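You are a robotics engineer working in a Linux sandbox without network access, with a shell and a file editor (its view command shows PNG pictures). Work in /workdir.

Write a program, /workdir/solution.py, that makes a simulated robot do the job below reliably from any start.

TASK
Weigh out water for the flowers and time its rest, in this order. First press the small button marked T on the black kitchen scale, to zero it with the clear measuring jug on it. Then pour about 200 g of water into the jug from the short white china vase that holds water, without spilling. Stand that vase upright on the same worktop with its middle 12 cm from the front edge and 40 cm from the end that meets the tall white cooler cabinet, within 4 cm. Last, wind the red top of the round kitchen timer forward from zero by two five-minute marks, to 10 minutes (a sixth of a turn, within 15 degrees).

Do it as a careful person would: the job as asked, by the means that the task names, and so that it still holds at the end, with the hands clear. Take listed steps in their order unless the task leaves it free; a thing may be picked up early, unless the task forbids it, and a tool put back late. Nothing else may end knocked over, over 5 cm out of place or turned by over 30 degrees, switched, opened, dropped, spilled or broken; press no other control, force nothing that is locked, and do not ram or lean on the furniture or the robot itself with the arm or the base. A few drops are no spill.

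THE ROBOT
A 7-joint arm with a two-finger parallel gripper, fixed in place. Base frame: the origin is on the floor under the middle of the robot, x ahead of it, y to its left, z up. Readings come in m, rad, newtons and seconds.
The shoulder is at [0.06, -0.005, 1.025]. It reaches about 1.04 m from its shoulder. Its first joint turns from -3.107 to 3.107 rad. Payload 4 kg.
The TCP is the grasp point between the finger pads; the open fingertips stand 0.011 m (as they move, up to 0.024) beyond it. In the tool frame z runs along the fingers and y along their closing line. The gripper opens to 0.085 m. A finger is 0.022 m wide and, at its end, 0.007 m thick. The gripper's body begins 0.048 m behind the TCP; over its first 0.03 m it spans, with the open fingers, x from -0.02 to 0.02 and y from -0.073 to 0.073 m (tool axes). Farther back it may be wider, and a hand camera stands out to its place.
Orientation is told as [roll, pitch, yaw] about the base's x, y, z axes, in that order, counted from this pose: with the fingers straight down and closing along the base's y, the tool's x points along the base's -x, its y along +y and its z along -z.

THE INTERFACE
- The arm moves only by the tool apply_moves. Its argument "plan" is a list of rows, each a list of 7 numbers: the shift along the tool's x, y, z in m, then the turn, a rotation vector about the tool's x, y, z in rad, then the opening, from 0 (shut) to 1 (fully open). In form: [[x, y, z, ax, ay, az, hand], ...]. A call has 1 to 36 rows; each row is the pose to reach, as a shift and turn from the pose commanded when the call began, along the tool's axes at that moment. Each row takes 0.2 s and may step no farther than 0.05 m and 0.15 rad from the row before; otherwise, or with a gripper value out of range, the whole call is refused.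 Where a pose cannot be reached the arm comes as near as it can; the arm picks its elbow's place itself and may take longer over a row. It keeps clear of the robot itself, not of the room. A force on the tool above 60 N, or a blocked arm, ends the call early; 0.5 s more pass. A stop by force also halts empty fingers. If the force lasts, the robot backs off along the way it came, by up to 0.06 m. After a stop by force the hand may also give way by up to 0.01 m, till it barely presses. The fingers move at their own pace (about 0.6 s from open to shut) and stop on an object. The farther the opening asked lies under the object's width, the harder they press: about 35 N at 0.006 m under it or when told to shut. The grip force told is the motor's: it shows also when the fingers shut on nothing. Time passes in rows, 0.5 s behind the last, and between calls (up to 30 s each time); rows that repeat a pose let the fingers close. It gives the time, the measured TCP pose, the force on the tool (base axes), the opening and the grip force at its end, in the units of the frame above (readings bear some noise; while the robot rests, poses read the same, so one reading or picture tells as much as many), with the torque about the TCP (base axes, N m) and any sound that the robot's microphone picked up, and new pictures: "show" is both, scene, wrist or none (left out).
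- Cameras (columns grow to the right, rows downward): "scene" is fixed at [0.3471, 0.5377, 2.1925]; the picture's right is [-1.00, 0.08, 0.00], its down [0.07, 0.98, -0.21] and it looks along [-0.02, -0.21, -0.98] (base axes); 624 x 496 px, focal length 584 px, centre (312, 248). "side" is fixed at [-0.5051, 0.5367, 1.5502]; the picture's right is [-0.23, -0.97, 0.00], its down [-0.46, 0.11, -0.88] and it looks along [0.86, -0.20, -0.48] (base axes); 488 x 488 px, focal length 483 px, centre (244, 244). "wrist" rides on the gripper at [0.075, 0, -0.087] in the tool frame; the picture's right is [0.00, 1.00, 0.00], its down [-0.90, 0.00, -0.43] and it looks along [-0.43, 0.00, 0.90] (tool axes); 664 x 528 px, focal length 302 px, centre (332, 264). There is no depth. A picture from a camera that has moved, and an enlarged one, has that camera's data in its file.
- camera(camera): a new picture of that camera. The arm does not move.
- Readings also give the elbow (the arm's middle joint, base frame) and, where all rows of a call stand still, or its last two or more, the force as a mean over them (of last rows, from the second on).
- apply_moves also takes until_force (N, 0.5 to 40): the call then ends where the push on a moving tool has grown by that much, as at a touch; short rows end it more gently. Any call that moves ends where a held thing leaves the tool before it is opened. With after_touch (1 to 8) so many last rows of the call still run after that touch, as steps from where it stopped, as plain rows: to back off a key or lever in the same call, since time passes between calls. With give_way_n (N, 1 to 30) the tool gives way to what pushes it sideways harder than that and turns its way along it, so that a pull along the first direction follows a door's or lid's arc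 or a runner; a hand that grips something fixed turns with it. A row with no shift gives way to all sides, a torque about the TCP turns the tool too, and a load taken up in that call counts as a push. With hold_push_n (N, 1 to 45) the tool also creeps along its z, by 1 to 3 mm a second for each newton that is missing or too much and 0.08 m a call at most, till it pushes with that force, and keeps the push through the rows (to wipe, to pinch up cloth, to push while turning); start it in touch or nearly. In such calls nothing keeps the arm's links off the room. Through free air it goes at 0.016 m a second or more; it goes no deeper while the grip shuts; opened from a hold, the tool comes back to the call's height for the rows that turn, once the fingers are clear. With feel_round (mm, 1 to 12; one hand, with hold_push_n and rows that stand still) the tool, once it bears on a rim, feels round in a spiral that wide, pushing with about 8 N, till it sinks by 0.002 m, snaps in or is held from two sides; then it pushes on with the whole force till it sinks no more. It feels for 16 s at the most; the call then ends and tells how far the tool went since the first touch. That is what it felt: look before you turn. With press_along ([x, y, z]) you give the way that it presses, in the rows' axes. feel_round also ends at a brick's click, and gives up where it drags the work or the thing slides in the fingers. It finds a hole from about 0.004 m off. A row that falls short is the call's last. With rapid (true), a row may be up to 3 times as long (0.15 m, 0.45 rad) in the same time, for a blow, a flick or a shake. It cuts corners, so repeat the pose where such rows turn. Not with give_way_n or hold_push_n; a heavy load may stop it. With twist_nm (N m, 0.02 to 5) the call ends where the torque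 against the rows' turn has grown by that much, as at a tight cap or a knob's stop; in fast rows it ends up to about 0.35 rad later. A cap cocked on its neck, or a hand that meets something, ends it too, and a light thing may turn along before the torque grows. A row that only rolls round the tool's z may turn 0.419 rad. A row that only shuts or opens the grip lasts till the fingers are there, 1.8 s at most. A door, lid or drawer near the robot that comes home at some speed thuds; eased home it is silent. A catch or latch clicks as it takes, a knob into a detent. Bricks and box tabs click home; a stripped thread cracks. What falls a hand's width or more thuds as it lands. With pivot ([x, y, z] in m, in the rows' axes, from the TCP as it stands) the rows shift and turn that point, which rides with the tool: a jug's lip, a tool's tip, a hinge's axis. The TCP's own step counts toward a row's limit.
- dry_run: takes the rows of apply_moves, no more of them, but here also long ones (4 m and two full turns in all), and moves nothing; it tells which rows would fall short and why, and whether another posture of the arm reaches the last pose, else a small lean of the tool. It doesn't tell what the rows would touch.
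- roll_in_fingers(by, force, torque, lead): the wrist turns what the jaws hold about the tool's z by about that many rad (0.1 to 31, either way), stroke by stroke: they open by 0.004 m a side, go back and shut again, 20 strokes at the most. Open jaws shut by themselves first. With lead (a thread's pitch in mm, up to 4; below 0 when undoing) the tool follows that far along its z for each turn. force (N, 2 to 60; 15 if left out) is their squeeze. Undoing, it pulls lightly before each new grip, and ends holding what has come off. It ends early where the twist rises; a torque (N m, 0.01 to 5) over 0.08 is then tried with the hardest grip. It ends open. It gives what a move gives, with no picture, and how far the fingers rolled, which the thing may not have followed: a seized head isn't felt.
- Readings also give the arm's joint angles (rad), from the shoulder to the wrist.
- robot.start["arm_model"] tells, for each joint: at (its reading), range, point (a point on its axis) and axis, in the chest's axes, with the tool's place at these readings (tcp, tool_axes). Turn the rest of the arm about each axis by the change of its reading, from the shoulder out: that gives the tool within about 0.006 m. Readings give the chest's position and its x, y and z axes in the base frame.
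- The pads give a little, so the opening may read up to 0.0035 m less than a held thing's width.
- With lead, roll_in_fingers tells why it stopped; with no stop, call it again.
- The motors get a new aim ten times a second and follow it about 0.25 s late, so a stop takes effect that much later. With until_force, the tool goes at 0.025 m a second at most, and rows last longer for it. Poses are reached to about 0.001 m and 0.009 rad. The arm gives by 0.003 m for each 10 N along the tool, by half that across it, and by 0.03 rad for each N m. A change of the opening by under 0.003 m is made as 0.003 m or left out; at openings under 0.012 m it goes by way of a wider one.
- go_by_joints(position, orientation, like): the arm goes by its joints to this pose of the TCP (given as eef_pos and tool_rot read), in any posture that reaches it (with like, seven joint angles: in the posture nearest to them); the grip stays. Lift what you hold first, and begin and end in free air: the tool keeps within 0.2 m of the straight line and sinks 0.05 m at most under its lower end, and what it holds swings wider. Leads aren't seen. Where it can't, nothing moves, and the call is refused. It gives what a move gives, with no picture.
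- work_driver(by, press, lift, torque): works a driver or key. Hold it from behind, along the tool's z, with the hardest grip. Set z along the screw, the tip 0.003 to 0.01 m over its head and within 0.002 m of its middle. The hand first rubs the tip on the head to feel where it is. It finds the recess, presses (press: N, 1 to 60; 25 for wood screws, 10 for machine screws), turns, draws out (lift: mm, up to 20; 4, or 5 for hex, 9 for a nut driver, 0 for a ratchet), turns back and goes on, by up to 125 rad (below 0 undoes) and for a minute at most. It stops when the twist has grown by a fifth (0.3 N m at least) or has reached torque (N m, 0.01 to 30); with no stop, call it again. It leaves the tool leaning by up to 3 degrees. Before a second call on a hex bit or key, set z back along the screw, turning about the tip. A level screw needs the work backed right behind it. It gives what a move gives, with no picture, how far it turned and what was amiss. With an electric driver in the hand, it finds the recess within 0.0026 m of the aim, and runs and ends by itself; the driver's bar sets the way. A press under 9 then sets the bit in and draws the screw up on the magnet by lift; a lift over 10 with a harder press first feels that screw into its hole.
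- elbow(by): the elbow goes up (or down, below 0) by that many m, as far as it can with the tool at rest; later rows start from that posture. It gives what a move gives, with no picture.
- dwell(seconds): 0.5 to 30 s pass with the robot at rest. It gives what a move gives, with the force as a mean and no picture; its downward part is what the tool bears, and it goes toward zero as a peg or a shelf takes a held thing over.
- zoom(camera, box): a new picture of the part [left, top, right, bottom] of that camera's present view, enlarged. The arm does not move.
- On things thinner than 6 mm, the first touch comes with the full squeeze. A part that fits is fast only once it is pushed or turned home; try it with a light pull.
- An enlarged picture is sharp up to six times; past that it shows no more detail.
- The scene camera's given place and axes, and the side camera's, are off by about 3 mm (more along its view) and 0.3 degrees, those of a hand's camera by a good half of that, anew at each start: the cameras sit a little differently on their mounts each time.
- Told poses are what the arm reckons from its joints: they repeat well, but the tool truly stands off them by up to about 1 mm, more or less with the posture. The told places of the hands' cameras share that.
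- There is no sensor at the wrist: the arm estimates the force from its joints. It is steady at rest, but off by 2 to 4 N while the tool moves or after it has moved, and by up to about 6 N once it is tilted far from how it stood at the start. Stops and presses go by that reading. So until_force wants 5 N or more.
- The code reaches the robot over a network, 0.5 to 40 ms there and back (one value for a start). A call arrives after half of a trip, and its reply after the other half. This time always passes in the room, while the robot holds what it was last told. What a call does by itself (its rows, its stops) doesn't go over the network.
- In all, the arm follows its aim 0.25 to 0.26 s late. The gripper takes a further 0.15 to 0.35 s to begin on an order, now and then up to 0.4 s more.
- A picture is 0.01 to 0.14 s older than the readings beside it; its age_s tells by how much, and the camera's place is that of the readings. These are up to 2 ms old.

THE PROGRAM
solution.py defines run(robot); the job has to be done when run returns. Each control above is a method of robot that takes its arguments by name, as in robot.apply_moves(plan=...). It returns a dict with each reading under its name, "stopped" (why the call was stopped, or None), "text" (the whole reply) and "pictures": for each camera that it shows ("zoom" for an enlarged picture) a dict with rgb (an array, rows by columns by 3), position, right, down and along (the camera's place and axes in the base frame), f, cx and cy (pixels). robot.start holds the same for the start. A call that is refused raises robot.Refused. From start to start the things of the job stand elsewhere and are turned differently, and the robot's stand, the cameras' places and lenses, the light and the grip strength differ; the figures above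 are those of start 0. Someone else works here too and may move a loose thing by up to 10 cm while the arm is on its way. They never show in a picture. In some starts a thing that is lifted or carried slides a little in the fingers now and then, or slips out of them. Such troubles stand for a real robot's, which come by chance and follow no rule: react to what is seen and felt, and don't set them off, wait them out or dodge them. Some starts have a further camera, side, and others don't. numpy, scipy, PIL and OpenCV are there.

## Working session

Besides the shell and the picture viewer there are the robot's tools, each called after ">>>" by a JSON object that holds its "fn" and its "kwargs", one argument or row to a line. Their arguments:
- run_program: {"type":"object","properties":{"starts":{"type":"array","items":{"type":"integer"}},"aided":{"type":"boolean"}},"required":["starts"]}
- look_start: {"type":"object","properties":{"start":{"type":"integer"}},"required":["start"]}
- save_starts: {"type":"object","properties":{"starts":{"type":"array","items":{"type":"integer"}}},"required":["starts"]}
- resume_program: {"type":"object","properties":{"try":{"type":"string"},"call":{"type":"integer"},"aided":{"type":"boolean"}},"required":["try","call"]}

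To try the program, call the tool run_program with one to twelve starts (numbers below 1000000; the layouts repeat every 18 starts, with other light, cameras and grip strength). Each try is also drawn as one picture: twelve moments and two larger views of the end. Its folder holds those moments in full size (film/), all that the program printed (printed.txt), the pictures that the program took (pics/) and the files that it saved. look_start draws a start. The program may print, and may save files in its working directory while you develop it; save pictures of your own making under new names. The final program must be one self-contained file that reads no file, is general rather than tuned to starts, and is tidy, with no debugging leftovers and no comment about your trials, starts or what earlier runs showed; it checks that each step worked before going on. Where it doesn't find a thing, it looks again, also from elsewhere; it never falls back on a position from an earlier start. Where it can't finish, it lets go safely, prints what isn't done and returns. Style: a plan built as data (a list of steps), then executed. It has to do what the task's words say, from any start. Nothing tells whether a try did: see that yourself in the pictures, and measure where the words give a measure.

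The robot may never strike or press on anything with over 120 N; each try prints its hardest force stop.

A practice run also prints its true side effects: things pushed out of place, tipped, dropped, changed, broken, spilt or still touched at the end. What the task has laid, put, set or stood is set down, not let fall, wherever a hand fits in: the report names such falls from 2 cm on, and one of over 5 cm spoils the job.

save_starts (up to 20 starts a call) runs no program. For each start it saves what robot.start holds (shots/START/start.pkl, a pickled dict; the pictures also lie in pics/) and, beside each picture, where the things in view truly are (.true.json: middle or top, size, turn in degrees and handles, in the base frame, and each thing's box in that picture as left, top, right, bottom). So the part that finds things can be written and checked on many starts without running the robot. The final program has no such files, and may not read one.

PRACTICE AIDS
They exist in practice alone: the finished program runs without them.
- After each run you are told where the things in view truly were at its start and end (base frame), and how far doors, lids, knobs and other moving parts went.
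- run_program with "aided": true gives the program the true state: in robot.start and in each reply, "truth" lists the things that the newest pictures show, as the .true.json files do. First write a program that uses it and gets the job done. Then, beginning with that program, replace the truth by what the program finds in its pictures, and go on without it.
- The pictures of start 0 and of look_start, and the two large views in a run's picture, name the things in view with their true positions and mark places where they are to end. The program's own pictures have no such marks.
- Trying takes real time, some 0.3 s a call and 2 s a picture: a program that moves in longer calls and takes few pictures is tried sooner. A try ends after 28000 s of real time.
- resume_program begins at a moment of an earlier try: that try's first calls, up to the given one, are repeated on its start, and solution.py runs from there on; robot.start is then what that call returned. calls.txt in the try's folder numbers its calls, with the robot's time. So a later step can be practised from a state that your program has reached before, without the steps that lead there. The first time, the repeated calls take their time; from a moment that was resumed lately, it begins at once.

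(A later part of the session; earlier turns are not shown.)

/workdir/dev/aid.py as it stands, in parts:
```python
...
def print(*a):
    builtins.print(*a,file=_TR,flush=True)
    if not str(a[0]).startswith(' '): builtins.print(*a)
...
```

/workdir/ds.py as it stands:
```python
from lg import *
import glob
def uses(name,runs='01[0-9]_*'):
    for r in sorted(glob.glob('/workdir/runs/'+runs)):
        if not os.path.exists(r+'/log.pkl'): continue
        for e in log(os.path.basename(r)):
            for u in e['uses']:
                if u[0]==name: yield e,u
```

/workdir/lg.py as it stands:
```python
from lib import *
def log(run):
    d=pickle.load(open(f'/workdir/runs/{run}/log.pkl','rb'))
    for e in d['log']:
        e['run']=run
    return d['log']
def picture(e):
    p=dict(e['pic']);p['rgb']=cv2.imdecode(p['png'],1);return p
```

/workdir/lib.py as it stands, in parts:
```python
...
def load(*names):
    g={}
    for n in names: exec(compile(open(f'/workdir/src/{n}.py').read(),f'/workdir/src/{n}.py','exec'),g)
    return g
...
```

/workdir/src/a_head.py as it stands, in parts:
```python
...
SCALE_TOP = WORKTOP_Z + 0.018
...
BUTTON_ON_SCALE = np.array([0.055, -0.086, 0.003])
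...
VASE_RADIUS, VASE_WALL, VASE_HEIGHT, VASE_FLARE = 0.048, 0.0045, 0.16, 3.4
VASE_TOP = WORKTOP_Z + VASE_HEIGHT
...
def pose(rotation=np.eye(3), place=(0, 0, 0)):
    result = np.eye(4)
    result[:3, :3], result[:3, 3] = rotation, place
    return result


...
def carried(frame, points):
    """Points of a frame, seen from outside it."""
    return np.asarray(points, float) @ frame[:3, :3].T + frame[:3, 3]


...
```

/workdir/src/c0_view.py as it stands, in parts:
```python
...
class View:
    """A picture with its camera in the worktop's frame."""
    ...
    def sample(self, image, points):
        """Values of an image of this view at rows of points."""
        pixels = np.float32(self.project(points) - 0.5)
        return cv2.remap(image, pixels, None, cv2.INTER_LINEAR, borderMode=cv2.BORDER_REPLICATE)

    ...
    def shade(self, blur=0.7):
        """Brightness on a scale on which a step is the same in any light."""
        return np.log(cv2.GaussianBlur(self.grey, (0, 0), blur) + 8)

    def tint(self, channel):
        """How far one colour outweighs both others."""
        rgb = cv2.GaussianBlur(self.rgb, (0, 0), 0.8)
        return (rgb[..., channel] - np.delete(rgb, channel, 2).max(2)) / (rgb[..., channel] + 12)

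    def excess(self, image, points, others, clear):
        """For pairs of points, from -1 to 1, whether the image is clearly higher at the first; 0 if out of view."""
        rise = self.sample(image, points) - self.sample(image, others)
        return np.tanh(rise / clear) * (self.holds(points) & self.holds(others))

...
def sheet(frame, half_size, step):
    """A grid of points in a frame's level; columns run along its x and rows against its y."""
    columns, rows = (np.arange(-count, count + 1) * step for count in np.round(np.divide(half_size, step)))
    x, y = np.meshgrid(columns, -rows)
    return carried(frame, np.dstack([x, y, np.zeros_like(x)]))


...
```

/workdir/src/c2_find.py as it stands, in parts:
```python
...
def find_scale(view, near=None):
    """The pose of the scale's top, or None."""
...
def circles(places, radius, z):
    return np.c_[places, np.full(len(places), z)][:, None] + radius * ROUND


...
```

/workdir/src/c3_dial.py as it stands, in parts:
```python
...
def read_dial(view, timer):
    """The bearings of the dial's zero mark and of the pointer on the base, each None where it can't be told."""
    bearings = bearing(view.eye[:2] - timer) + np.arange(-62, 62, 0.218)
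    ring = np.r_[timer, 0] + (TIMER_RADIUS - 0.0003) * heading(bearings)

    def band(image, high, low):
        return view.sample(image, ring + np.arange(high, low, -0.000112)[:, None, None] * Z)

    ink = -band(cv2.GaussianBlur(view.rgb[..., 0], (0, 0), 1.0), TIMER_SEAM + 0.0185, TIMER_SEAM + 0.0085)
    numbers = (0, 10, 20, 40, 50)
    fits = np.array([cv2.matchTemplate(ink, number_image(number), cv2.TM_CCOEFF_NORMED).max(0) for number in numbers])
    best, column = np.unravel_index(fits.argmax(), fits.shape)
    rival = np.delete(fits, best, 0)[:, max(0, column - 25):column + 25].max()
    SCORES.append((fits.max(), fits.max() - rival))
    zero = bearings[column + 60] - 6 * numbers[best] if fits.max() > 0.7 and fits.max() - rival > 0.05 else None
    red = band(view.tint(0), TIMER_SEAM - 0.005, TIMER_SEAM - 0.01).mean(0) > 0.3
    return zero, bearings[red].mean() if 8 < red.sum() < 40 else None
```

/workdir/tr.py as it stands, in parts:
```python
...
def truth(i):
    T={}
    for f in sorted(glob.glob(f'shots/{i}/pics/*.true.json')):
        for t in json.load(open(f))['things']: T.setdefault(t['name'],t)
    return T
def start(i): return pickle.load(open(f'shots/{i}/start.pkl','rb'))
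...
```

View /workdir/v/a.png

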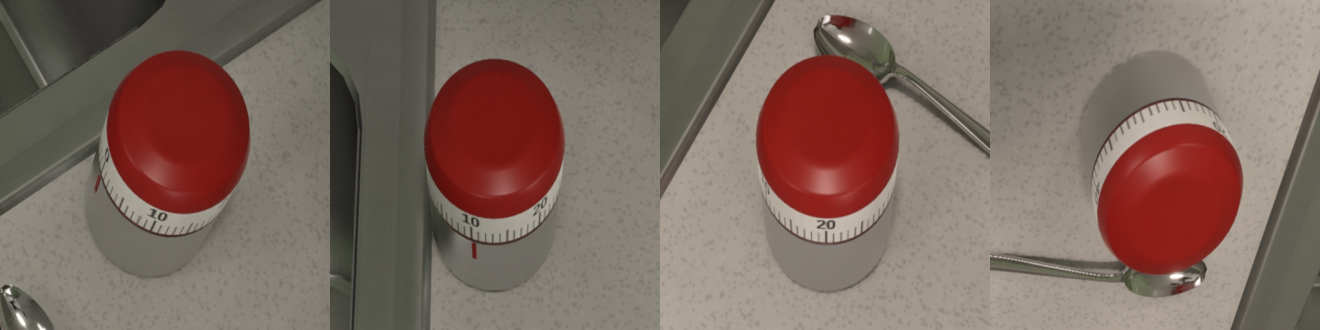

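```bash
cd /workdir && sed -i 's/TIMER_SEAM - 0.005, TIMER_SEAM - 0.01)/TIMER_SEAM + 0.001, TIMER_SEAM - 0.004)/' src/c3_dial.py && cat > t8.py <<'E'
from ds import *
globals().update(load('a_head','c0_view','c1_read','c2_find','c3_dial'))
V=lambda e:View(picture(e),np.linalg.inv(e['to_base']))
def feats(v,sh,gr,P):
    c=lambda r:circles(P,r,VASE_TOP);rim=c(VASE_RADIUS-VASE_WALL/2)
    i=v.excess(sh,rim,c(VASE_RADIUS-1.5*VASE_WALL),.15);o=v.excess(sh,rim,c(VASE_RADIUS+.5*VASE_WALL),.15)
    return np.c_[i.mean(1),o.mean(1),(abs(o)*(i>0)).mean(1),(v.sample(gr,c(.035))>.15).mean(1),np.median(v.sample(sh,rim)-v.sample(sh,c(.035)),axis=1)]
items=[]
k=int(sys.argv[1])
if k==0:
  for i in range(18):
    st=start(i);Wi=np.linalg.inv(WF(i))
    for c in('scene','side'): items.append((c,View(st['pictures'][c],Wi),carried(Wi,truth(i)['china posy vase']['centre'])[:2])) if c in st['pictures'] else 0
else:
  for e,u in list(uses('timer','01[12]*'))[::3]:
    if e['cam']=='wrist': items.append(('wristT',V(e),carried(np.linalg.inv(e['to_base']),e['all']['china posy vase']['centre'])[:2]))
  for e,u in list(uses('vase','012*'))[1::2]:
    if e['cam']=='wrist': items.append(('wrist',V(e),u[2]))
G=sheet(pose(place=[-.5,.3,0]),[.48,.28],.003)[...,:2];out=[]
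for c,v,t in items:
    sh,gr=v.shade(),v.tint(1);F=np.concatenate([feats(v,sh,gr,r) for r in G]);P=G.reshape(-1,2);d=np.linalg.norm(P-t,axis=1)
    keep=(F[:,0]>.3)|(d<.02);out.append((c,F[keep],P[keep],d[keep]))
pickle.dump(out,open(f'v/f{k}.pkl','wb'))
E
export OMP_NUM_THREADS=1; python3 t8.py 0 & python3 t8.py 1; wait
cat > t9.py <<'E'
import pickle,numpy as np
D=pickle.load(open('v/f0.pkl','rb'))+pickle.load(open('v/f1.pkl','rb'))
for name,f in dict(old=lambda F:.7*F[:,0]+.3*F[:,2],signed=lambda F:(.6*F[:,0]+.4*F[:,1])*(1-F[:,3]),sg2=lambda F:(.7*F[:,0]+.3*F[:,1])*(1-F[:,3])).items():
  print(name)
  for c in('scene','side','wrist','wristT'):
    T=[f(F)[d<.02].max() for k,F,P,d in D if k==c];N=[(f(F)[d>.05].max(),*P[d>.05][f(F)[d>.05].argmax()]) for k,F,P,d in D if k==c and (d>.05).any()]
    print('  ',c,'true',np.percentile(T,[0,10,25,50,90]).round(2),'false',np.array(sorted(N)[-3:]).round(2).tolist())
E
python3 t9.py
```

```text
old
   scene true [0.82 0.84 0.85 0.87 0.91] false [[0.6, -0.58, 0.41], [0.65, -0.1, 0.09], [0.67, -0.24, 0.23]]
   side true [0.67 0.71 0.75 0.82 0.88] false [[0.66, -0.58, 0.23], [0.66, -0.75, 0.29], [0.69, -0.61, 0.41]]
   wrist true [0.68 0.74 0.77 0.81 0.86] false [[0.49, -0.28, 0.02], [0.51, -0.42, 0.06], [0.59, -0.46, 0.07]]
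   wristT true [0.   0.   0.   0.14 0.79] false [[0.47, -0.95, 0.41], [0.48, -0.47, 0.03], [0.49, -0.84, 0.58]]
signed
   scene true [0.53 0.57 0.7  0.72 0.79] false [[0.28, -0.15, 0.16], [0.28, -0.14, 0.17], [0.3, -0.15, 0.16]]
   side true [0.66 0.71 0.73 0.78 0.85] false [[0.29, -0.54, 0.18], [0.29, -0.46, 0.28], [0.31, -0.94, 0.04]]
   wrist true [0.32 0.41 0.52 0.6  0.72] false [[0.3, -0.35, 0.04], [0.31, -0.46, 0.02], [0.31, -0.42, 0.06]]
   wristT true [0.   0.   0.   0.08 0.69] false [[0.29, -0.69, 0.23], [0.29, -0.39, 0.03], [0.29, -0.7, 0.23]]
sg2
   scene true [0.64 0.67 0.77 0.79 0.84] false [[0.35, -0.27, 0.22], [0.35, -0.1, 0.09], [0.38, -0.24, 0.23]]
   side true [0.67 0.72 0.75 0.8  0.86] false [[0.35, -0.02, 0.1], [0.35, -0.45, 0.28], [0.36, -0.94, 0.04]]
   wrist true [0.43 0.5  0.6  0.67 0.77] false [[0.34, -0.46, 0.07], [0.36, -0.75, 0.09], [0.37, -0.42, 0.06]]
   wristT true [0.   0.   0.   0.1  0.74] false [[0.32, -0.96, 0.41], [0.32, -0.7, 0.23], [0.34, -0.39, 0.03]]
```

View /workdir/shots/3/pics/000_scene.png

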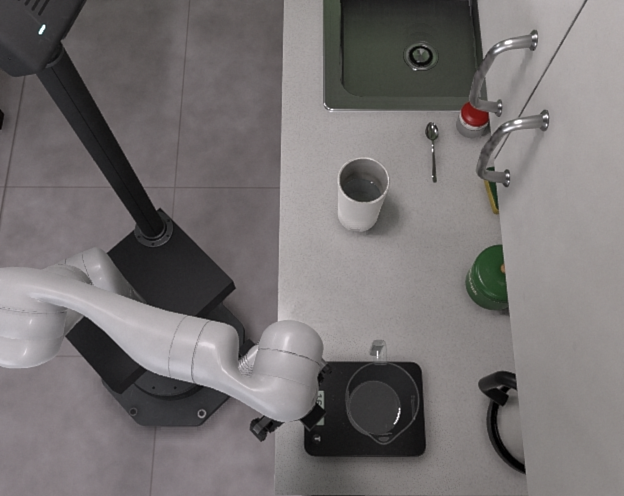

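```bash
cd /workdir && cat > t2.py <<'E'
from ds import *
globals().update(load('a_head','c0_view','c1_read','c2_find'))
rng=np.random.default_rng(0);o=[]
for e,u in uses('scale','01[12]*'):
  v=View(picture(e),np.linalg.inv(e['to_base']))
  if e['cam']=='wrist' and abs(v.eye[2]-1.26)>.002:
    SCORES.clear();s=find_scale(v,pose(place=[-.15,.16,SCALE_TOP]))
    o.append('%s %s '%(e['run'][9:],np.round(SCORES,2))+('none' if s is None else '%.1f %.1f'%tuple(1000*(carried(s,BUTTON_ON_SCALE)[:2]-[-.095,.074]))))
print(' | '.join(o))
E
python3 t2.py
```

```text
10 [0.53 0.53] none | 10 [0.59] 1.5 -3.1 | 14 [0.66] 0.6 -2.0 | 14 [0.76] -0.5 -0.3 | 14 [0.75] -0.2 -0.2 | 14 [0.77] -0.1 -0.1 | 2 [0.76] 0.1 -1.4 | 7 [0.66] 0.4 -1.3 | 8 [0.66] 0.7 -1.5 | 9 [0.79] 0.4 -0.4 | 13 [0.73] -0.7 -0.2 | 14 [0.65] 0.1 -1.5 | 21 [0.66] 0.1 2.1 | 29 [0.71] -2.2 -1.8 | 30 [0.73] 0.7 1.1 | 33 [0.6] -2.2 -1.6 | 34 [0.75] -1.3 1.3 | 35 [0.73] 0.3 0.4 | 37 [0.71] -0.4 -0.2 | 42 [0.66] 0.4 -2.3 | 58 [0.73] -2.0 -3.4 | 59 [0.69] -1.5 0.5
```

```bash
cd /workdir && for s in 33 13 34; do grep -A9 "way ([0-9]*, [0-9]*, [0-9.]*, " runs/012_start$s/trace.txt | grep -v find | tail -6 | cut -c1-170; done
```

```text
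  #107 apply_moves t=176.6 tcp [-0.725  0.427  0.966] w 0.0848 F [-0.3  2.1  0.8] T [-0.12 -0.07  0.23] q [ 0.85  1.05 -0.73  0.87  0.38  0.63  0.34]  
  #108 apply_moves t=177.7 tcp [-0.724  0.428  0.967] w 0.062 F [0.7 2.2 0.7] T [ 0.01 -0.15  0.05] q [ 0.85  1.05 -0.73  0.87  0.39  0.63  0.34]  
  #109 apply_moves t=179.4 tcp [-0.724  0.428  0.967] w 0.062 F [-1.  -1.7 11.8] T [-0.16 -0.01  0.07] q [ 0.84  1.05 -0.73  0.88  0.38  0.62  0.34]  
  #110 apply_moves t=182.3 tcp [-0.728  0.427  0.967] w 0.062 F [ 0.3 -3.9 13.4] T [0.23 0.15 0.19] q [ 1.29  0.91 -0.    1.    0.44  0.49 -0.58]  
  #111 apply_moves t=183.9 tcp [-0.728  0.427  0.967] w 0.0848 F [ 1.4 -2.2 -1.2] T [0.41 0.27 0.23] q [ 1.29  0.91 -0.    1.    0.44  0.49 -0.58]  
  #112 apply_moves t=186.4 tcp [-0.72   0.395  1.108] w 0.0848 F [ 0.2 -2.  -2.2] T [0.58 0.01 0.04] q [ 1.27  0.75 -0.09  0.84  0.37  0.82 -0.45]  
  #96 apply_moves t=162.1 tcp [-0.314  0.306  0.969] w 0.0851 F [ 1.3 -0.5  1.8] T [-0.08  0.05  0.22] q [ 0.7   0.74  0.04  1.04 -0.25  1.21  0.99]  
  #97 apply_moves t=163.6 tcp [-0.313  0.307  0.97 ] w 0.0619 F [ 0.9 -0.1  2.5] T [-0.14 -0.09  0.13] q [ 0.7   0.74  0.04  1.04 -0.25  1.21  0.99]  
  #98 apply_moves t=165.3 tcp [-0.314  0.307  0.969] w 0.0619 F [-0.9 -1.9 13.4] T [-0.3   0.09  0.11] q [ 0.7   0.74  0.04  1.04 -0.25  1.21  1.  ]  
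  #99 apply_moves t=170.4 tcp [-0.316  0.307  0.97 ] w 0.0619 F [-2.8 -4.  12.3] T [ 0.38 -0.21  0.26] q [ 1.03  0.69  0.41  1.18 -0.22  1.05 -0.15]  
  #100 apply_moves t=172.0 tcp [-0.317  0.307  0.969] w 0.0847 F [-1.  -0.3  1. ] T [ 0.23 -0.22  0.2 ] q [ 1.03  0.69  0.41  1.18 -0.22  1.05 -0.15]  
  #101 apply_moves t=175.2 tcp [-0.326  0.271  1.116] w 0.0847 F [-0.9  0.2  0.3] T [ 0.14 -0.09  0.04] q [ 1.11  0.42  0.43  1.22 -0.13  1.11 -0.21]  
  #92 apply_moves t=146.0 tcp [-0.546  0.322  0.968] w 0.0852 F [-0.4  0.3  0.6] T [-0.08 -0.21 -0.11] q [ 0.02  0.49 -0.14  1.63 -0.25  0.56  0.59]  
  #93 apply_moves t=147.3 tcp [-0.546  0.322  0.968] w 0.0616 F [-1.6 -0.4  0.7] T [ 0.   -0.27 -0.08] q [ 0.02  0.49 -0.14  1.63 -0.24  0.56  0.58]  
  #94 apply_moves t=149.0 tcp [-0.546  0.323  0.968] w 0.0616 F [-3.7 -1.1 13. ] T [ 0.05 -0.14 -0.08] q [ 0.02  0.49 -0.15  1.64 -0.25  0.55  0.59]  
  #95 apply_moves t=154.2 tcp [-0.551  0.324  0.968] w 0.0612 F [-0.6  2.  13.4] T [-0.44 -0.1  -0.21] q [ 0.88  0.65  0.74  1.49 -0.04  0.77 -0.84]  
  #96 apply_moves t=155.7 tcp [-0.551  0.325  0.968] w 0.0852 F [ 0.1  0.5 -1. ] T [-0.34 -0.19 -0.25] q [ 0.88  0.65  0.74  1.49 -0.04  0.77 -0.84]  
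  #97 apply_moves t=158.2 tcp [-0.562  0.304  1.116] w 0.0852 F [ 0.5  1.9 -0.3] T [-0.32 -0.04 -0.39] q [ 0.92  0.51  0.78  1.2   0.02  1.18 -0.82]  
```

```bash
cd /workdir && ls && wc -l src/*.py && cat build.sh && cat src/a_head.py src/b_plan.py
```

```text
build.sh
dev
ds.py
final.py
glyph.py
lg.py
lib.py
mk.sh
mock.py
mont.py
ov.py
pics
pm.py
prof.py
runs
shots
solution.py
src
start0
t.py
t1.py
t2.py
t3.py
t4.py
t5.py
t6.py
t7.py
t8.py
t9.py
tr.py
tr2.py
v
why.py
zz.py
  160 src/a_head.py
   79 src/b2_ways.py
  204 src/b_plan.py
   71 src/c0_view.py
   56 src/c1_read.py
  192 src/c2_find.py
   30 src/c3_dial.py
  108 src/d_hand.py
  450 src/e_job.py
 1350 total
#!/bin/bash
# build.sh [truth-list watch]
cd /workdir
cat src/a_head.py <(echo; echo) src/b_plan.py src/b2_ways.py src/c*.py src/d_hand.py src/e_job.py | python3 -c "
import sys,re
s=sys.stdin.read();s=re.sub(r'\n{4,}','\n\n\n',s);sys.stdout.write(s)" > final.py
cp final.py solution.py
if [ -n "$1" ]; then sed "s/@USE@/$1/; s/@WATCH@/0/; s|@EXTRA@|$2|" dev/aid.py >> solution.py; fi
python3 -c "import ast;ast.parse(open('solution.py').read())"; wc -l solution.py
"""Zero the kitchen scale, pour 200 g of water from the vase, stand the vase aside, wind the timer.

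Lengths are in metres and angles in degrees (joint angles in radians). Places are given in the
worktop's frame, which is found in the pictures: its origin lies on the floor under the worktop's
front corner at the cooler, x points to the cooler, y to the wall and z up.
"""
from collections import namedtuple
from itertools import product

import cv2
import numpy as np
from scipy.ndimage import median_filter
from scipy.signal import find_peaks
from scipy.spatial.transform import Rotation

# What the task asks for.
WATER_GRAMS = 200
VASE_GOAL = np.array([-0.40, 0.12])
TIMER_TURN = 60

# Sizes of the things.
WORKTOP_Z = 0.91
SCALE_SIZE = np.array([0.17, 0.22])
SCALE_TOP = WORKTOP_Z + 0.018
DISPLAY_SIZE = np.array([0.06, 0.024])
DISPLAY_ON_SCALE = np.array([0.0, -0.085, 0.0])
BUTTON_ON_SCALE = np.array([0.055, -0.086, 0.003])
JUG_FOOT_RADIUS, JUG_RIM_RADIUS, JUG_SPOUT, JUG_TOP = 0.051, 0.06, 0.072, SCALE_TOP + 0.145
VASE_RADIUS, VASE_WALL, VASE_HEIGHT, VASE_FLARE = 0.048, 0.0045, 0.16, 3.4
VASE_TOP = WORKTOP_Z + VASE_HEIGHT
GRAMS_PER_DEGREE = 16.5
TIMER_RADIUS, TIMER_SEAM, TIMER_TOP = 0.031, WORKTOP_Z + 0.034, WORKTOP_Z + 0.062
TIN_RADIUS, TIN_TOP, TIN_KNOB_TOP = 0.056, WORKTOP_Z + 0.088, WORKTOP_Z + 0.11

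# Fittings of the room, as boxes (low corner, high corner) and upright posts (x, y, radius, foot, top).
WORKTOP_BOX = (-2.0, 0.0, 0.0, 0.0, 0.7, WORKTOP_Z)
FITTING_BOXES = {
    "wall": (-2.0, 0.61, 0.0, 1.0, 1.0, 3.0),
    "wall cupboard": (-0.8, 0.29, 1.42, 0.0, 0.7, 2.2),
    "cupboard light": (-0.8, 0.325, 1.402, 0.0, 0.38, 1.5),
    "cupboard handles": (-0.47, 0.245, 1.45, -0.33, 0.3, 1.63),
    "cooler": (0.055, 0.0, 0.0, 0.7, 0.7, 2.2),
    "cooler handle": (0.09, -0.067, 0.88, 0.12, 0.0, 1.27),
    "tap": (-1.06, 0.36, 0.9, -0.98, 0.6, 1.28),
}
FITTING_POSTS = {
    "kettle": (-0.125, 0.472, 0.082, 0.0, 1.16),
    "kettle handle": (-0.18, 0.378, 0.022, 0.0, 1.12),
}

# The robot: its mast and head as posts in the base frame, its hand as balls (x, y, z, radius).
ROBOT_POSTS = {"mast": (-0.048, 0.172, 0.03, 0.0, 1.55), "head": (-0.02, 0.18, 0.09, 1.48, 1.6)}
HAND_BALLS = np.array([
    [0, 0, -0.08, 0.042], [0, 0, -0.125, 0.044], [0, 0, -0.17, 0.047], [0, 0, -0.215, 0.05],
    [0, 0, -0.265, 0.058], [-0.042, 0, -0.085, 0.032], [0.085, 0, -0.1, 0.025],
    [0.06, 0.025, -0.15, 0.028], [0.06, -0.025, -0.15, 0.028],
    [0, 0.052, -0.062, 0.022], [0, -0.052, -0.062, 0.022],
])
CAMERA_PLACE = np.array([0.075, 0, -0.087])
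CAMERA_AXES = np.array([[0, 1, 0], [-0.9, 0, -0.43], [-0.43, 0, 0.9]])
FULL_OPENING = 0.085
RIM_OPENING, PINCH_DEPTH, CARRY_LIFT = 0.036, 0.03, 0.035
SHUT_TIP, TIP_HALF_SIZE = 0.024, np.array([0.009, 0.006])
TOOL_AT_ZERO = np.diag([-1.0, 1.0, -1.0])
ROW_SECONDS, MAX_ROWS = 0.2, 36
HOVER_Z = 1.125
LIP_PAST = 0.0

X, Y, Z = np.eye(3)
SAME = np.eye(4)


class Trouble(Exception):
    """A step did not work, and may be tried again."""


# ---------------------------------------------------------------- geometry

def turn(axis, degrees):
    axis = np.asarray(axis, float)
    return Rotation.from_rotvec(axis / np.linalg.norm(axis) * np.radians(degrees)).as_matrix()


def pose(rotation=np.eye(3), place=(0, 0, 0)):
    result = np.eye(4)
    result[:3, :3], result[:3, 3] = rotation, place
    return result


def shifted(frame, shift):
    return pose(frame[:3, :3], frame[:3, 3] + shift)


def carried(frame, points):
    """Points of a frame, seen from outside it."""
    return np.asarray(points, float) @ frame[:3, :3].T + frame[:3, 3]


def bearing(vector):
    return np.degrees(np.arctan2(vector[1], vector[0]))


def heading(degrees):
    angle = np.radians(degrees)
    return np.stack([np.cos(angle), np.sin(angle), np.zeros_like(angle)], -1)


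def wrapped(degrees):
    return (degrees + 180) % 360 - 180


def apart(a, b):
    """Distance and angle between two poses."""
    angle = Rotation.from_matrix(a[:3, :3].T @ b[:3, :3]).magnitude()
    return np.linalg.norm(a[:3, 3] - b[:3, 3]), np.degrees(angle)


def blend(a, b, shares):
    """Poses on the straight way from each pose of a to its pose of b: one set for each share."""
    spin = Rotation.from_matrix(a[..., :3, :3].swapaxes(-1, -2) @ b[..., :3, :3]).as_rotvec()
    poses = []
    for share in shares:
        between = a + (b - a) * share
        between[..., :3, :3] = a[..., :3, :3] @ Rotation.from_rotvec(spin * share).as_matrix()
        poses.append(between)
    return poses


def fingers_down(azimuth, lean=0):
    """Tool axes with the camera on the side of azimuth; lean tips the fingers to that side."""
    return turn(Z, azimuth) @ turn(Y, -lean) @ np.diag([1.0, -1.0, -1.0])


# The vase's frame sits in the middle of its rim, with x towards the pinched side.

def vase_upright(place, lift, azimuth):
    return pose(turn(Z, azimuth), [place[0], place[1], VASE_TOP + lift])


def vase_over(jug, tilt, azimuth):
    """The tilted vase with its lip over the jug's middle and its wall just clear of the jug's rim."""
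    slope = np.radians(max(0, 90 - VASE_FLARE - tilt))
    lip = np.array([*jug, JUG_TOP + (JUG_SPOUT + LIP_PAST) * np.tan(slope) + 0.02 / np.cos(slope)])
    lip -= LIP_PAST * heading(azimuth)
    rotation = turn(Z, azimuth) @ turn(Y, -tilt)
    return pose(rotation, lip + VASE_RADIUS * rotation[:, 0])


def rim_pinch(side, lean):
    """The tool in the vase's frame, with one pad on either face of the wall."""
    rotation = turn(Y, VASE_FLARE) @ turn(X, lean) @ fingers_down(90 * side)
    return pose(rotation, [VASE_RADIUS - 0.0028 - PINCH_DEPTH * np.tan(np.radians(VASE_FLARE)), 0, -PINCH_DEPTH])


def vase_balls():
    rims = [[*(radius * heading(angle)[:2]), depth, 0.002]
            for radius, depth in ((VASE_RADIUS, 0), (0.04, -VASE_HEIGHT)) for angle in range(0, 360, 30)]
    return np.array(rims + [[0, 0, -0.045, 0.047], [0, 0, -0.08, 0.045], [0, 0, -0.12, 0.043]])


# ---------------------------------------------------------------- choosing ways for the arm

class Arm:
    """Kinematics for many postures at once. Like the robot, it follows a way by least joint motion."""

    def __init__(self, start, from_base):
        model = start["arm_model"]
        chest = from_base @ pose(np.array(start["chest axes"]).T, start["chest position"])
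        self.at = np.array(model["at"])
        self.low, self.high = np.array(model["range"]).T
        self.points = carried(chest, model["point"])
        axes = np.array(model["axis"]) @ chest[:3, :3].T
        self.axes = axes / np.linalg.norm(axes, axis=1, keepdims=True)
        self.crosses = np.array([np.cross(np.eye(3), axis) for axis in self.axes])
        tool_axes = Rotation.from_matrix(np.array(model["tool_axes"]).T).as_matrix()
        self.tool = chest @ pose(tool_axes, model["tcp"])
        self.shoulder = self.points[1]

    def forward(self, joints):
        """Tool poses, and the point and axis of every joint."""
        spin, shift = np.tile(np.eye(3), (len(joints), 1, 1)), np.zeros((len(joints), 3))
        points, axes = [], []
        for point, axis, cross, angle in zip(self.points, self.axes, self.crosses, (joints - self.at).T):
            points.append(spin @ point + shift)
            axes.append(spin @ axis)
            angle = angle[:, None, None]
            spin = spin @ (np.eye(3) + np.sin(angle) * cross + (1 - np.cos(angle)) * (cross @ cross))
            shift = points[-1] - spin @ point
        moved = np.tile(SAME, (len(joints), 1, 1))
        moved[:, :3, :3], moved[:, :3, 3] = spin, shift
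        return moved @ self.tool, np.stack(points, 1), np.stack(axes, 1)

    def reach(self, goals, joints, rounds):
        """Joints near the given ones that put the tool at the goals, and whether they do."""
        for left in range(rounds, -1, -1):
            tools, points, axes = self.forward(joints)
            twist = Rotation.from_matrix(goals[:, :3, :3] @ tools[:, :3, :3].swapaxes(1, 2)).as_rotvec()
            error = np.hstack([goals[:, :3, 3] - tools[:, :3, 3], twist])
            if not left:
                return joints, np.linalg.norm(error, axis=1) < 0.003
            effect = np.concatenate([np.cross(axes, tools[:, None, :3, 3] - points), axes], 2)
            square = effect.swapaxes(1, 2) @ effect + 1e-4 * np.eye(6)
            step = (effect @ np.linalg.solve(square, error[..., None]))[..., 0]
            step *= 0.4 / np.maximum(0.4, abs(step).max(1, keepdims=True))
            joints = np.clip(joints + step, self.low, self.high)

    def postures(self, goals, now):
        """Postures with the elbow in various places for each goal, and the goal that each is for."""
        ahead = bearing(np.cross(self.axes[1], Z))
        seeds = []
        for goal in goals:
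            first = np.radians(wrapped(np.degrees(self.at[0]) + bearing(goal[:3, 3] - self.shoulder) - ahead))
            seeds.append([now] + [[first + 0.6 * swing, 0.5 + 0.3 * abs(swing), -swing, 1.3, 0.3 * swing, 1.4, 0]
                                  for swing in (-1.6, -1.0, -0.5, 0, 0.5, 1.0, 1.6)])
        owner = np.repeat(np.arange(len(goals)), len(seeds[0]))
        joints, reached = self.reach(goals[owner], np.concatenate(seeds), 22)
        return joints[reached], owner[reached]

    def balls(self, joints, opening):
        """Middles and radii of balls that cover the arm and the hand."""
        tools, points, axes = self.forward(joints)
        tip = SHUT_TIP - 0.013 * (opening / FULL_OPENING) ** 2
        fingers = [[0, side * (opening / 2 + out), tip - back, radius]
                   for side in (-1, 1) for out, back, radius in ((0.003, 0.01, 0.011), (0.008, 0.035, 0.016))]
        hand = np.vstack([fingers, HAND_BALLS])
        middles = [hand[:, :3] @ tools[:, :3, :3].swapaxes(1, 2) + tools[:, None, :3, 3]]
        radii = list(hand[:, 3])
        for start, end, count, radius in ((1, 3, 5, 0.062), (3, 5, 4, 0.058)):
            middles.append(np.linspace(points[:, start], points[:, end], count + 2, axis=1)[:, 1:-1])
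            radii += [radius] * count
        for joint, radius in ((3, 0.056), (5, 0.049)):
            middles.append(points[:, joint, None] + np.array([[-0.03], [0.03]]) * axes[:, joint, None])
            radii += [radius] * 2
        return np.concatenate(middles, 1), np.array(radii)


def clearance(middles, radii, boxes, posts):
    """Least gap between each set of balls and the boxes and posts."""
    x, y, z = np.moveaxis(middles, -1, 0)
    outsides = [(np.maximum(x0 - x, x - x1), np.maximum(y0 - y, y - y1), np.maximum(z0 - z, z - z1))
                for x0, y0, z0, x1, y1, z1 in boxes]
    outsides += [(np.hypot(x - px, y - py) - radius, np.maximum(foot - z, z - top))
                 for px, py, radius, foot, top in posts]
    gap = np.inf
    for parts in outsides:
        gap = np.minimum(gap, np.sqrt(sum(np.maximum(part, 0) ** 2 for part in parts)))
    return (gap - radii).min(-1)


def sight_gap(middles, radii, eye, point):
    """Least gap between each set of balls and the line of sight from an eye to a point."""
    along = (eye - point) / np.linalg.norm(eye - point)
    offsets = middles - point
    across = offsets - np.maximum(offsets @ along, 0)[..., None] * along
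    return (np.linalg.norm(across, axis=-1) - radii).min(-1)


# A way leads a frame through its keys; the tool rides in that frame at hold. Cost tells how unwelcome it is.
Way = namedtuple("Way", "keys hold cost choice", defaults=(SAME, 0.0, None))


class Planner:
    """Rates ways by how clear they keep of the room, the things and the joints' limits."""

    def __init__(self, start, from_base):
        self.arm = Arm(start, from_base)
        self.boxes, self.posts = dict(FITTING_BOXES), dict(FITTING_POSTS)
        for name, (x, y, *size) in ROBOT_POSTS.items():
            self.posts[name] = (*carried(from_base, [x, y, 0])[:2], *size)
        self.random = np.random.default_rng(0)

    def note(self, name, place, radius, top):
        self.posts[name] = (place[0], place[1], radius, 0.0, top)

    def sees(self, eye, point, name):
        """Whether no other thing stands between an eye and a point of the named thing."""
        others = [post for other, post in self.posts.items() if other != name]
        return clearance(np.linspace(eye, point, 40), np.linspace(0, 0.015, 40), [], others) > 0

    def rate(self, joints, ways, opening, ignore=(), vase=False, watch=None, near=0.0):
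        """Cost of each way from its joints (infinite where it fails), and the joints at its end.

        With vase, the frame is the carried vase. watch is (camera, points, first key from which on
        the camera has to see those points). A gap under near rules a way out.
        """
        keys, holds = np.array([way.keys for way in ways]), np.array([way.hold for way in ways])
        boxes = [box for name, box in self.boxes.items() if name not in ignore]
        posts = [post for name, post in self.posts.items() if name not in ignore]
        load = vase_balls()
        gap, load_gap, slack, sight = np.full((4, len(ways)), 1.0)
        fine = np.ones(len(ways), bool)
        samples = [(0, keys[:, 0])]
        for leg in range(keys.shape[1] - 1):
            lengths = np.linalg.norm(keys[:, leg + 1, :3] - keys[:, leg, :3], axis=1) / [0.2, 0.2, 0.2, 0.03]
            count = int(np.clip(np.ceil(lengths.max()), 1, 10))
            samples += [(leg, frames) for frames in blend(keys[:, leg], keys[:, leg + 1], np.arange(1, count + 1) / count)]
        for leg, frames in samples:
            joints, reached = self.arm.reach(frames @ holds, joints, 3)
            fine &= reached
            middles, radii = self.arm.balls(joints, opening)
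            gap = np.minimum(gap, clearance(middles, radii, boxes + [WORKTOP_BOX], posts))
            room = np.minimum(joints - self.arm.low, self.arm.high - joints).min(1)
            slack = np.minimum(slack, np.minimum(room, (joints[:, 3] - 0.2) / 2))
            if vase:
                shell = load[:, :3] @ frames[:, :3, :3].swapaxes(1, 2) + frames[:, None, :3, 3]
                load_gap = np.minimum(load_gap, clearance(shell, load[:, 3], boxes, posts))
                middles, radii = np.concatenate([middles, shell], 1), np.r_[radii, load[:, 3]]
            if watch and leg >= watch[2]:
                for point in watch[1]:
                    sight = np.minimum(sight, sight_gap(middles, radii, watch[0], point))
        cost = (np.array([way.cost for way in ways]) + 8 * np.exp(-gap / 0.012) + 4 * np.exp(-load_gap / 0.01)
                + 3 * np.exp(-slack / 0.08) + 1 - np.tanh(sight / 0.015))
        return np.where(fine & (np.minimum(gap, load_gap) > near) & (slack > 0.01), cost, np.inf), joints

    def starts(self, now, ways, opening, **options):
        """Ways that work, best first, each as (cost, way, posture to begin in, joints at its end)."""
        firsts, owner = self.arm.postures(np.array([way.keys[0] @ way.hold for way in ways]), now)
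        if not len(firsts):
            return []
        tried = [ways[k] for k in owner]
        cost, lasts = self.rate(firsts, tried, opening, **options)
        cost += 0.08 * np.linalg.norm(firsts - now, axis=1) + 0.1 * abs(firsts[:, 2])
        works = np.flatnonzero(np.isfinite(cost))
        if len(works):
            cost[works] += 8 * self.lack(np.tile(now, (len(works), 1)), firsts[works], opening, 16)
        return [(cost[k], tried[k], firsts[k], lasts[k]) for k in works[np.argsort(cost[works])]]

    def lack(self, ends, others, opening, count):
        """How much closer to things than is good the arm comes on straight lines of the joints from the ends."""
        over_things = (*WORKTOP_BOX[:5], JUG_TOP)
        boxes, posts = [*self.boxes.values(), over_things], list(self.posts.values())
        shares = np.linspace(0, 1, count)
        gaps = np.array([clearance(*self.arm.balls(ends + (others - ends) * share, opening), boxes, posts)
                         for share in shares])
        return np.maximum(np.minimum(gaps[0] + 0.06 * shares[:, None], 0.03) - gaps, 0).max(0)

    def route(self, now, goal, opening):
        """Postures that lead from now to goal on straight lines of the joints, or None."""
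        vias = now + (goal - now) * np.r_[0.5, self.random.uniform(0.1, 0.9, 199)][:, None]
        for spread in (0.6, 0.3, 0.15, 0.08):
            vias[1:] += self.random.normal(0, spread, (199, 7)) * self.random.uniform(0.1, 1, (199, 1))
            vias = np.clip(vias, self.arm.low + 0.1, self.arm.high - 0.1)
            lack = np.maximum(*(self.lack(np.tile(end, (200, 1)), vias, opening, 12) for end in (now, goal)))
            length = np.linalg.norm(vias - now, axis=1) + np.linalg.norm(goal - vias, axis=1)
            order = np.argsort(length + 150 * lack)
            via, vias = vias[order[0]], vias[np.tile(order[:10], 20)]
            if order[0] == 0 and lack[0] < 0.002:
                break
        if lack[order[0]] > 0.015:
            return None
        return [goal] if np.allclose(via, (now + goal) / 2) else [via, goal]

    def strides(self, now, goal):
        """The line from now to goal in pieces so short that the tool goes nearly straight in each."""
        for count in range(1, 9):
            stops = np.linspace(now, goal, count + 1)
            places = self.arm.forward(np.linspace(now, goal, 8 * count + 1))[0][:, :3, 3]
            chords = np.vstack([np.linspace(a, b, 8, endpoint=False) for a, b in zip(places[::8], places[8::8])])
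            stray = places[:-1] - chords
            if np.linalg.norm(stray, axis=1).max() < 0.08 and stray[:, 2].min() > -0.02:
                break
        return stops[1:]
```

```bash
cd /workdir && cat src/b2_ways.py src/c0_view.py src/c1_read.py
```

```text
def hovering(tool):
    return shifted(tool, max(0, HOVER_Z - tool[2, 3]) * Z)


def look_ways(points, eyes):
    """Poses in which the hand's camera, at one of the eyes, sees all the points past the fingers."""
    ways = []
    for eye, azimuth, lean in product(eyes, range(0, 360, 30), (-20, 0, 20, 40)):
        rotation = fingers_down(azimuth, lean)
        right, down, along = CAMERA_AXES @ ((np.reshape(points, (-1, 3)) - eye) @ rotation).T
        off_middle = np.maximum(abs(right) / 0.9, abs(down + 0.3 * along) / 0.47) / np.maximum(along, 1e-3)
        if off_middle.max() < 1:
            ways.append(Way([hovering(pose(rotation, eye - rotation @ CAMERA_PLACE))], cost=off_middle.max()))
    return ways


def press_keys(scale, azimuth, towards, slant):
    """The lowest corner of the shut fingertips high over the button, just above it, and pushed in."""
    rotation = turn(Z, towards) @ turn(Y, -slant) @ fingers_down(azimuth)
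    corner = np.r_[-np.tanh(rotation[2, :2] / 0.1) * TIP_HALF_SIZE, SHUT_TIP]
    on_button = pose(rotation, carried(scale, BUTTON_ON_SCALE) - rotation @ corner)
    above = shifted(on_button, 0.012 * Z)
    return [hovering(shifted(above, -0.09 * rotation[:, 2])), above, shifted(on_button, -0.008 * Z)]


def press_ways(scale):
    return [Way(press_keys(scale, *choice)[:2], cost=0.02 * choice[2], choice=choice)
            for choice in product(range(0, 360, 45), (90, 60, 30), (15, 25, 40))]


def fetch_ways(vase, destination, leans):
    """From over the vase down to its rim, and with the vase low over the worktop to the destination."""
    ways = []
    hover = HOVER_Z - VASE_TOP + PINCH_DEPTH - 0.005
    detours = ((vase + destination) / 2, [vase[0], destination[1]], [destination[0], vase[1]])
    for azimuth, side, lean, (via, lift) in product(range(-120, 121, 30), (1, -1), leans,
                                                    [(via, CARRY_LIFT) for via in detours] + [(detours[0], 0.09)]):
        keys = [vase_upright(vase, height, azimuth) for height in (hover, 0, lift)]
        keys += [vase_upright(via, lift, azimuth / 2), vase_upright(destination, lift, 0)]
        length = np.linalg.norm(np.subtract(via, vase)) + np.linalg.norm(np.subtract(via, destination))
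        cost = 0.002 * abs(azimuth) + 0.15 * abs(lean) + 40 * (lift - CARRY_LIFT) + length
        ways.append(Way(keys, rim_pinch(side, lean), cost, azimuth))
    return ways


def pour_ways(jug, staged, hold):
    """From the staging place tilted to beside the jug, sideways over it, and on to the steepest tilt."""
    ways = []
    for entry, azimuth, tilt in product((0, 15, 30), (0, 15, 30), (40, 46, 52)):
        over = vase_over(jug, tilt, entry)
        keys = [staged, shifted(over, -(0.135 + 0.001 * entry) * Y), over]
        keys += [vase_over(jug, angle, azimuth) for angle in (tilt, 60, 73, 86)]
        cost = 0.06 * (tilt - 40) + 0.008 * abs(azimuth - entry) + 0.004 * entry
        ways.append(Way(keys, hold, cost, (tilt, azimuth)))
    return ways


def dial_keys(timer, azimuth, lean, angle, back, tip):
    """Down to the timer's dial, clockwise round with it by the angle, and up again.

    The poses high over it lie back along the fingers by so much, and are tipped out from under the cupboard.
    """
    grips = []
    for share in (0.5, 0, -0.5):
        rotation = fingers_down(azimuth + share * angle, lean)
        grips.append(pose(rotation, [*timer, TIMER_TOP - 0.011] - 0.008 * rotation[:, 2]))
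    before, after = (shifted(grip, -0.045 * grip[:3, 2]) for grip in (grips[0], grips[-1]))
    first, last = (hovering(pose(turn(X, tip) @ key[:3, :3], key[:3, 3] - back * key[:3, 2])) for key in (before, after))
    return [first, before, *grips, after, last]


def dial_ways(timer, angle):
    """Sets of ways to turn the dial, each for less room than the one before; the last turn it only in part."""
    leans, hovers = (0, 15, 30, 45), [(0, 0)]
    for part in (angle, *np.unique(np.minimum(angle, [angle, 33, 23]))[::-1]):
        yield [Way(dial_keys(timer, azimuth, lean, part, *hover), cost=0.02 * abs(lean) + 0.03 * (angle - part),
                   choice=(azimuth, lean, part, *hover))
               for azimuth, lean, hover in product(range(0, 360, 12), leans, hovers)]
        leans, hovers = (-15, 0, 15, 30, 45, 58), [(0, 0), (0, 25), (0.1, 10), (0.2, 0)]
# ---------------------------------------------------------------- pictures

class View:
    """A picture with its camera in the worktop's frame."""

    def __init__(self, picture, from_base):
        self.rgb = np.asarray(picture["rgb"], np.float32)
        self.grey = self.rgb.mean(2)
        self.eye = carried(from_base, picture["position"])
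        self.axes = np.array([picture[name] for name in ("right", "down", "along")]) @ from_base[:3, :3].T
        self.f, self.centre = picture["f"], np.array([picture["cx"], picture["cy"]])
        self.size = np.array(self.grey.shape[::-1])

    def depth(self, points):
        return (points - self.eye) @ self.axes[2]

    def project(self, points):
        depth = np.maximum(self.depth(points), 1e-3)[..., None]
        return self.centre + self.f * ((points - self.eye) @ self.axes[:2].T) / depth

    def holds(self, points):
        inside = abs(self.project(points) - self.size / 2) < self.size / 2 - 2
        return inside[..., 0] & inside[..., 1]

    def sample(self, image, points):
        """Values of an image of this view at rows of points."""
        pixels = np.float32(self.project(points) - 0.5)
        return cv2.remap(image, pixels, None, cv2.INTER_LINEAR, borderMode=cv2.BORDER_REPLICATE)

    def smoothed(self, point, length):
        """The grey picture, blurred over a length at a point."""
        return cv2.GaussianBlur(self.grey, (0, 0), max(0.4, length * self.f / self.depth(point)))

    def shade(self, blur=0.7):
        """Brightness on a scale on which a step is the same in any light."""
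        return np.log(cv2.GaussianBlur(self.grey, (0, 0), blur) + 8)

    def tint(self, channel):
        """How far one colour outweighs both others."""
        rgb = cv2.GaussianBlur(self.rgb, (0, 0), 0.8)
        return (rgb[..., channel] - np.delete(rgb, channel, 2).max(2)) / (rgb[..., channel] + 12)

    def excess(self, image, points, others, clear):
        """For pairs of points, from -1 to 1, whether the image is clearly higher at the first; 0 if out of view."""
        rise = self.sample(image, points) - self.sample(image, others)
        return np.tanh(rise / clear) * (self.holds(points) & self.holds(others))

    def outline(self, points, outward, low, high, gap):
        """Points just inside and just outside the outline of an upright thing that reaches from low to high."""
        facing = ((self.eye - points) * outward).sum(-1, keepdims=True) > 0
        edge = points * [1, 1, 0] + np.where(facing, low, high) * Z
        return edge - gap * outward, edge + gap * outward


def sheet(frame, half_size, step):
    """A grid of points in a frame's level; columns run along its x and rows against its y."""
    columns, rows = (np.arange(-count, count + 1) * step for count in np.round(np.divide(half_size, step)))
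    x, y = np.meshgrid(columns, -rows)
    return carried(frame, np.dstack([x, y, np.zeros_like(x)]))


def best_fit(score, start, spans, rounds=3, count=7):
    """The values within the spans round start that score best, and their score."""
    steps = np.array(list(product(np.linspace(-1, 1, count), repeat=len(start))))
    for _ in range(rounds):
        grid = start + steps * spans
        scores = score(grid)
        start, spans = grid[scores.argmax()], np.divide(spans, count / 2.8)
    return start, scores.max()


# ---------------------------------------------------------------- reading the scale

# Signs of the display, each as 24 rows of 16 dots.
SIGNS = {
    "0": "00000fe01ff03ef03c7838383838783c783c783c783c783c3838383838783c781ff00fe007c000000000000000000000",
    "1": "000007c00fc03fc03bc033c003c003c003c003c003c003c003c003c003c003c03ffc3ffc000000000000000000000000",
    "2": "00000fe01ff03ef8387838380078007800f001f003e007c00f001e003c003c007ffc7ffc000000000000000000000000",
    "3": "00000fe03ff03cf8787830380078007803f007e007f00078003c103c783c7c783ff81ff007c000000000000000000000",
    "4": "000000f001f003f003f007f00e700e701c703870387070707ffc7ffe7ffc007000700070002000000000000000000000",
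    "5": "00001ffc1ffe3ffc3c003c003fe03ff03ffc3ffc383e001e001e001e381e3c7c3ffc1ff80fe000800000000000000000",
    "6": "00000fe01ff03ef83c70380078007be07ff07ff87c787838783c383c38383c781ff00ff0038000000000000000000000",
    "7": "00003ffc7ffe7ffe003c003c007800f000f001e001e003c003c003c00380038007800780078003000000000000000000",
    "8": "00000fe03ff83c783838383838383c781ff00fe03ef83838783c783c783c3c3c3ff81ff007c000000000000000000000",
    "9": "00000fe03ff03cf8787878387838783c787c3cfc3ffc1fbc003d003938793c783ff01fe0078000000000000000000000",
    "g": "000000000000000000001fbc3ffc7cfc787c783c703c703c703c783c787c7c7c3ffc1fbc003c003c38783ff81ff00fc0",
}


def sign_image(rows):
    dots = [[int(dot) for dot in f"{int(rows[k:k + 4], 16):016b}"] for k in range(0, len(rows), 4)]
    return cv2.GaussianBlur(cv2.resize(np.float32(dots), None, fx=2.5, fy=2.5), (0, 0), 1.2)


def display_cells(view, scale):
    """For each number of digits, the display cut into the cells of these digits and of the unit."""
    step = 0.00025
    display = scale @ pose(place=DISPLAY_ON_SCALE)
    patch = view.sample(view.smoothed(display[:3, 3], step / 2), sheet(display, DISPLAY_SIZE / 2 + 0.018, step))
    width, height = np.round(DISPLAY_SIZE / step).astype(int)
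    window = np.pad(np.ones((height, width), np.float32), 8)
    window[14:-14, 18:-18] = window[8:-8, 8:-8].mean() * 0.7
    left, top = np.add(cv2.minMaxLoc(cv2.matchTemplate(patch, window, cv2.TM_CCOEFF_NORMED))[3], 8)
    lit = patch[top + 3:top + height - 3, left + 3:left + width - 3]
    ink = np.pad(1 - lit / np.maximum(cv2.morphologyEx(lit, cv2.MORPH_CLOSE, np.ones((25, 25))), 1), 3)
    for digits in (1, 2, 3):
        ems = 0.556 * digits + 0.889
        em = min(86, 205 / ems)
        middles = np.r_[0.556 * (np.arange(digits) + 0.5), ems - 0.31] - ems / 2
        zoom = em / 86 * 4 / 3
        yield [cv2.warpAffine(ink, np.array([[zoom, 0, width / 2 + middle * em - 22 * zoom], [0, zoom, 47 - 33 * zoom]]),
                              (46, 66), flags=cv2.INTER_LINEAR | cv2.WARP_INVERSE_MAP) for middle in middles]


def read_display(view, scale):
    """The grams that the scale shows, or None where they can't be told for sure."""
    signs = {sign: sign_image(rows) for sign, rows in SIGNS.items()}
    for cells in display_cells(view, scale):
        text = ""
        for cell in cells:
            fits = sorted((cv2.matchTemplate(cell, image, cv2.TM_CCOEFF_NORMED).max(), sign) for sign, image in signs.items())
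            text += fits[-1][1] if fits[-1][0] > 0.8 and fits[-1][0] - fits[-2][0] > 0.03 else "?"
        if text[:-1].isdigit() and text[-1] == "g":
            return int(text[:-1])
    return None
```

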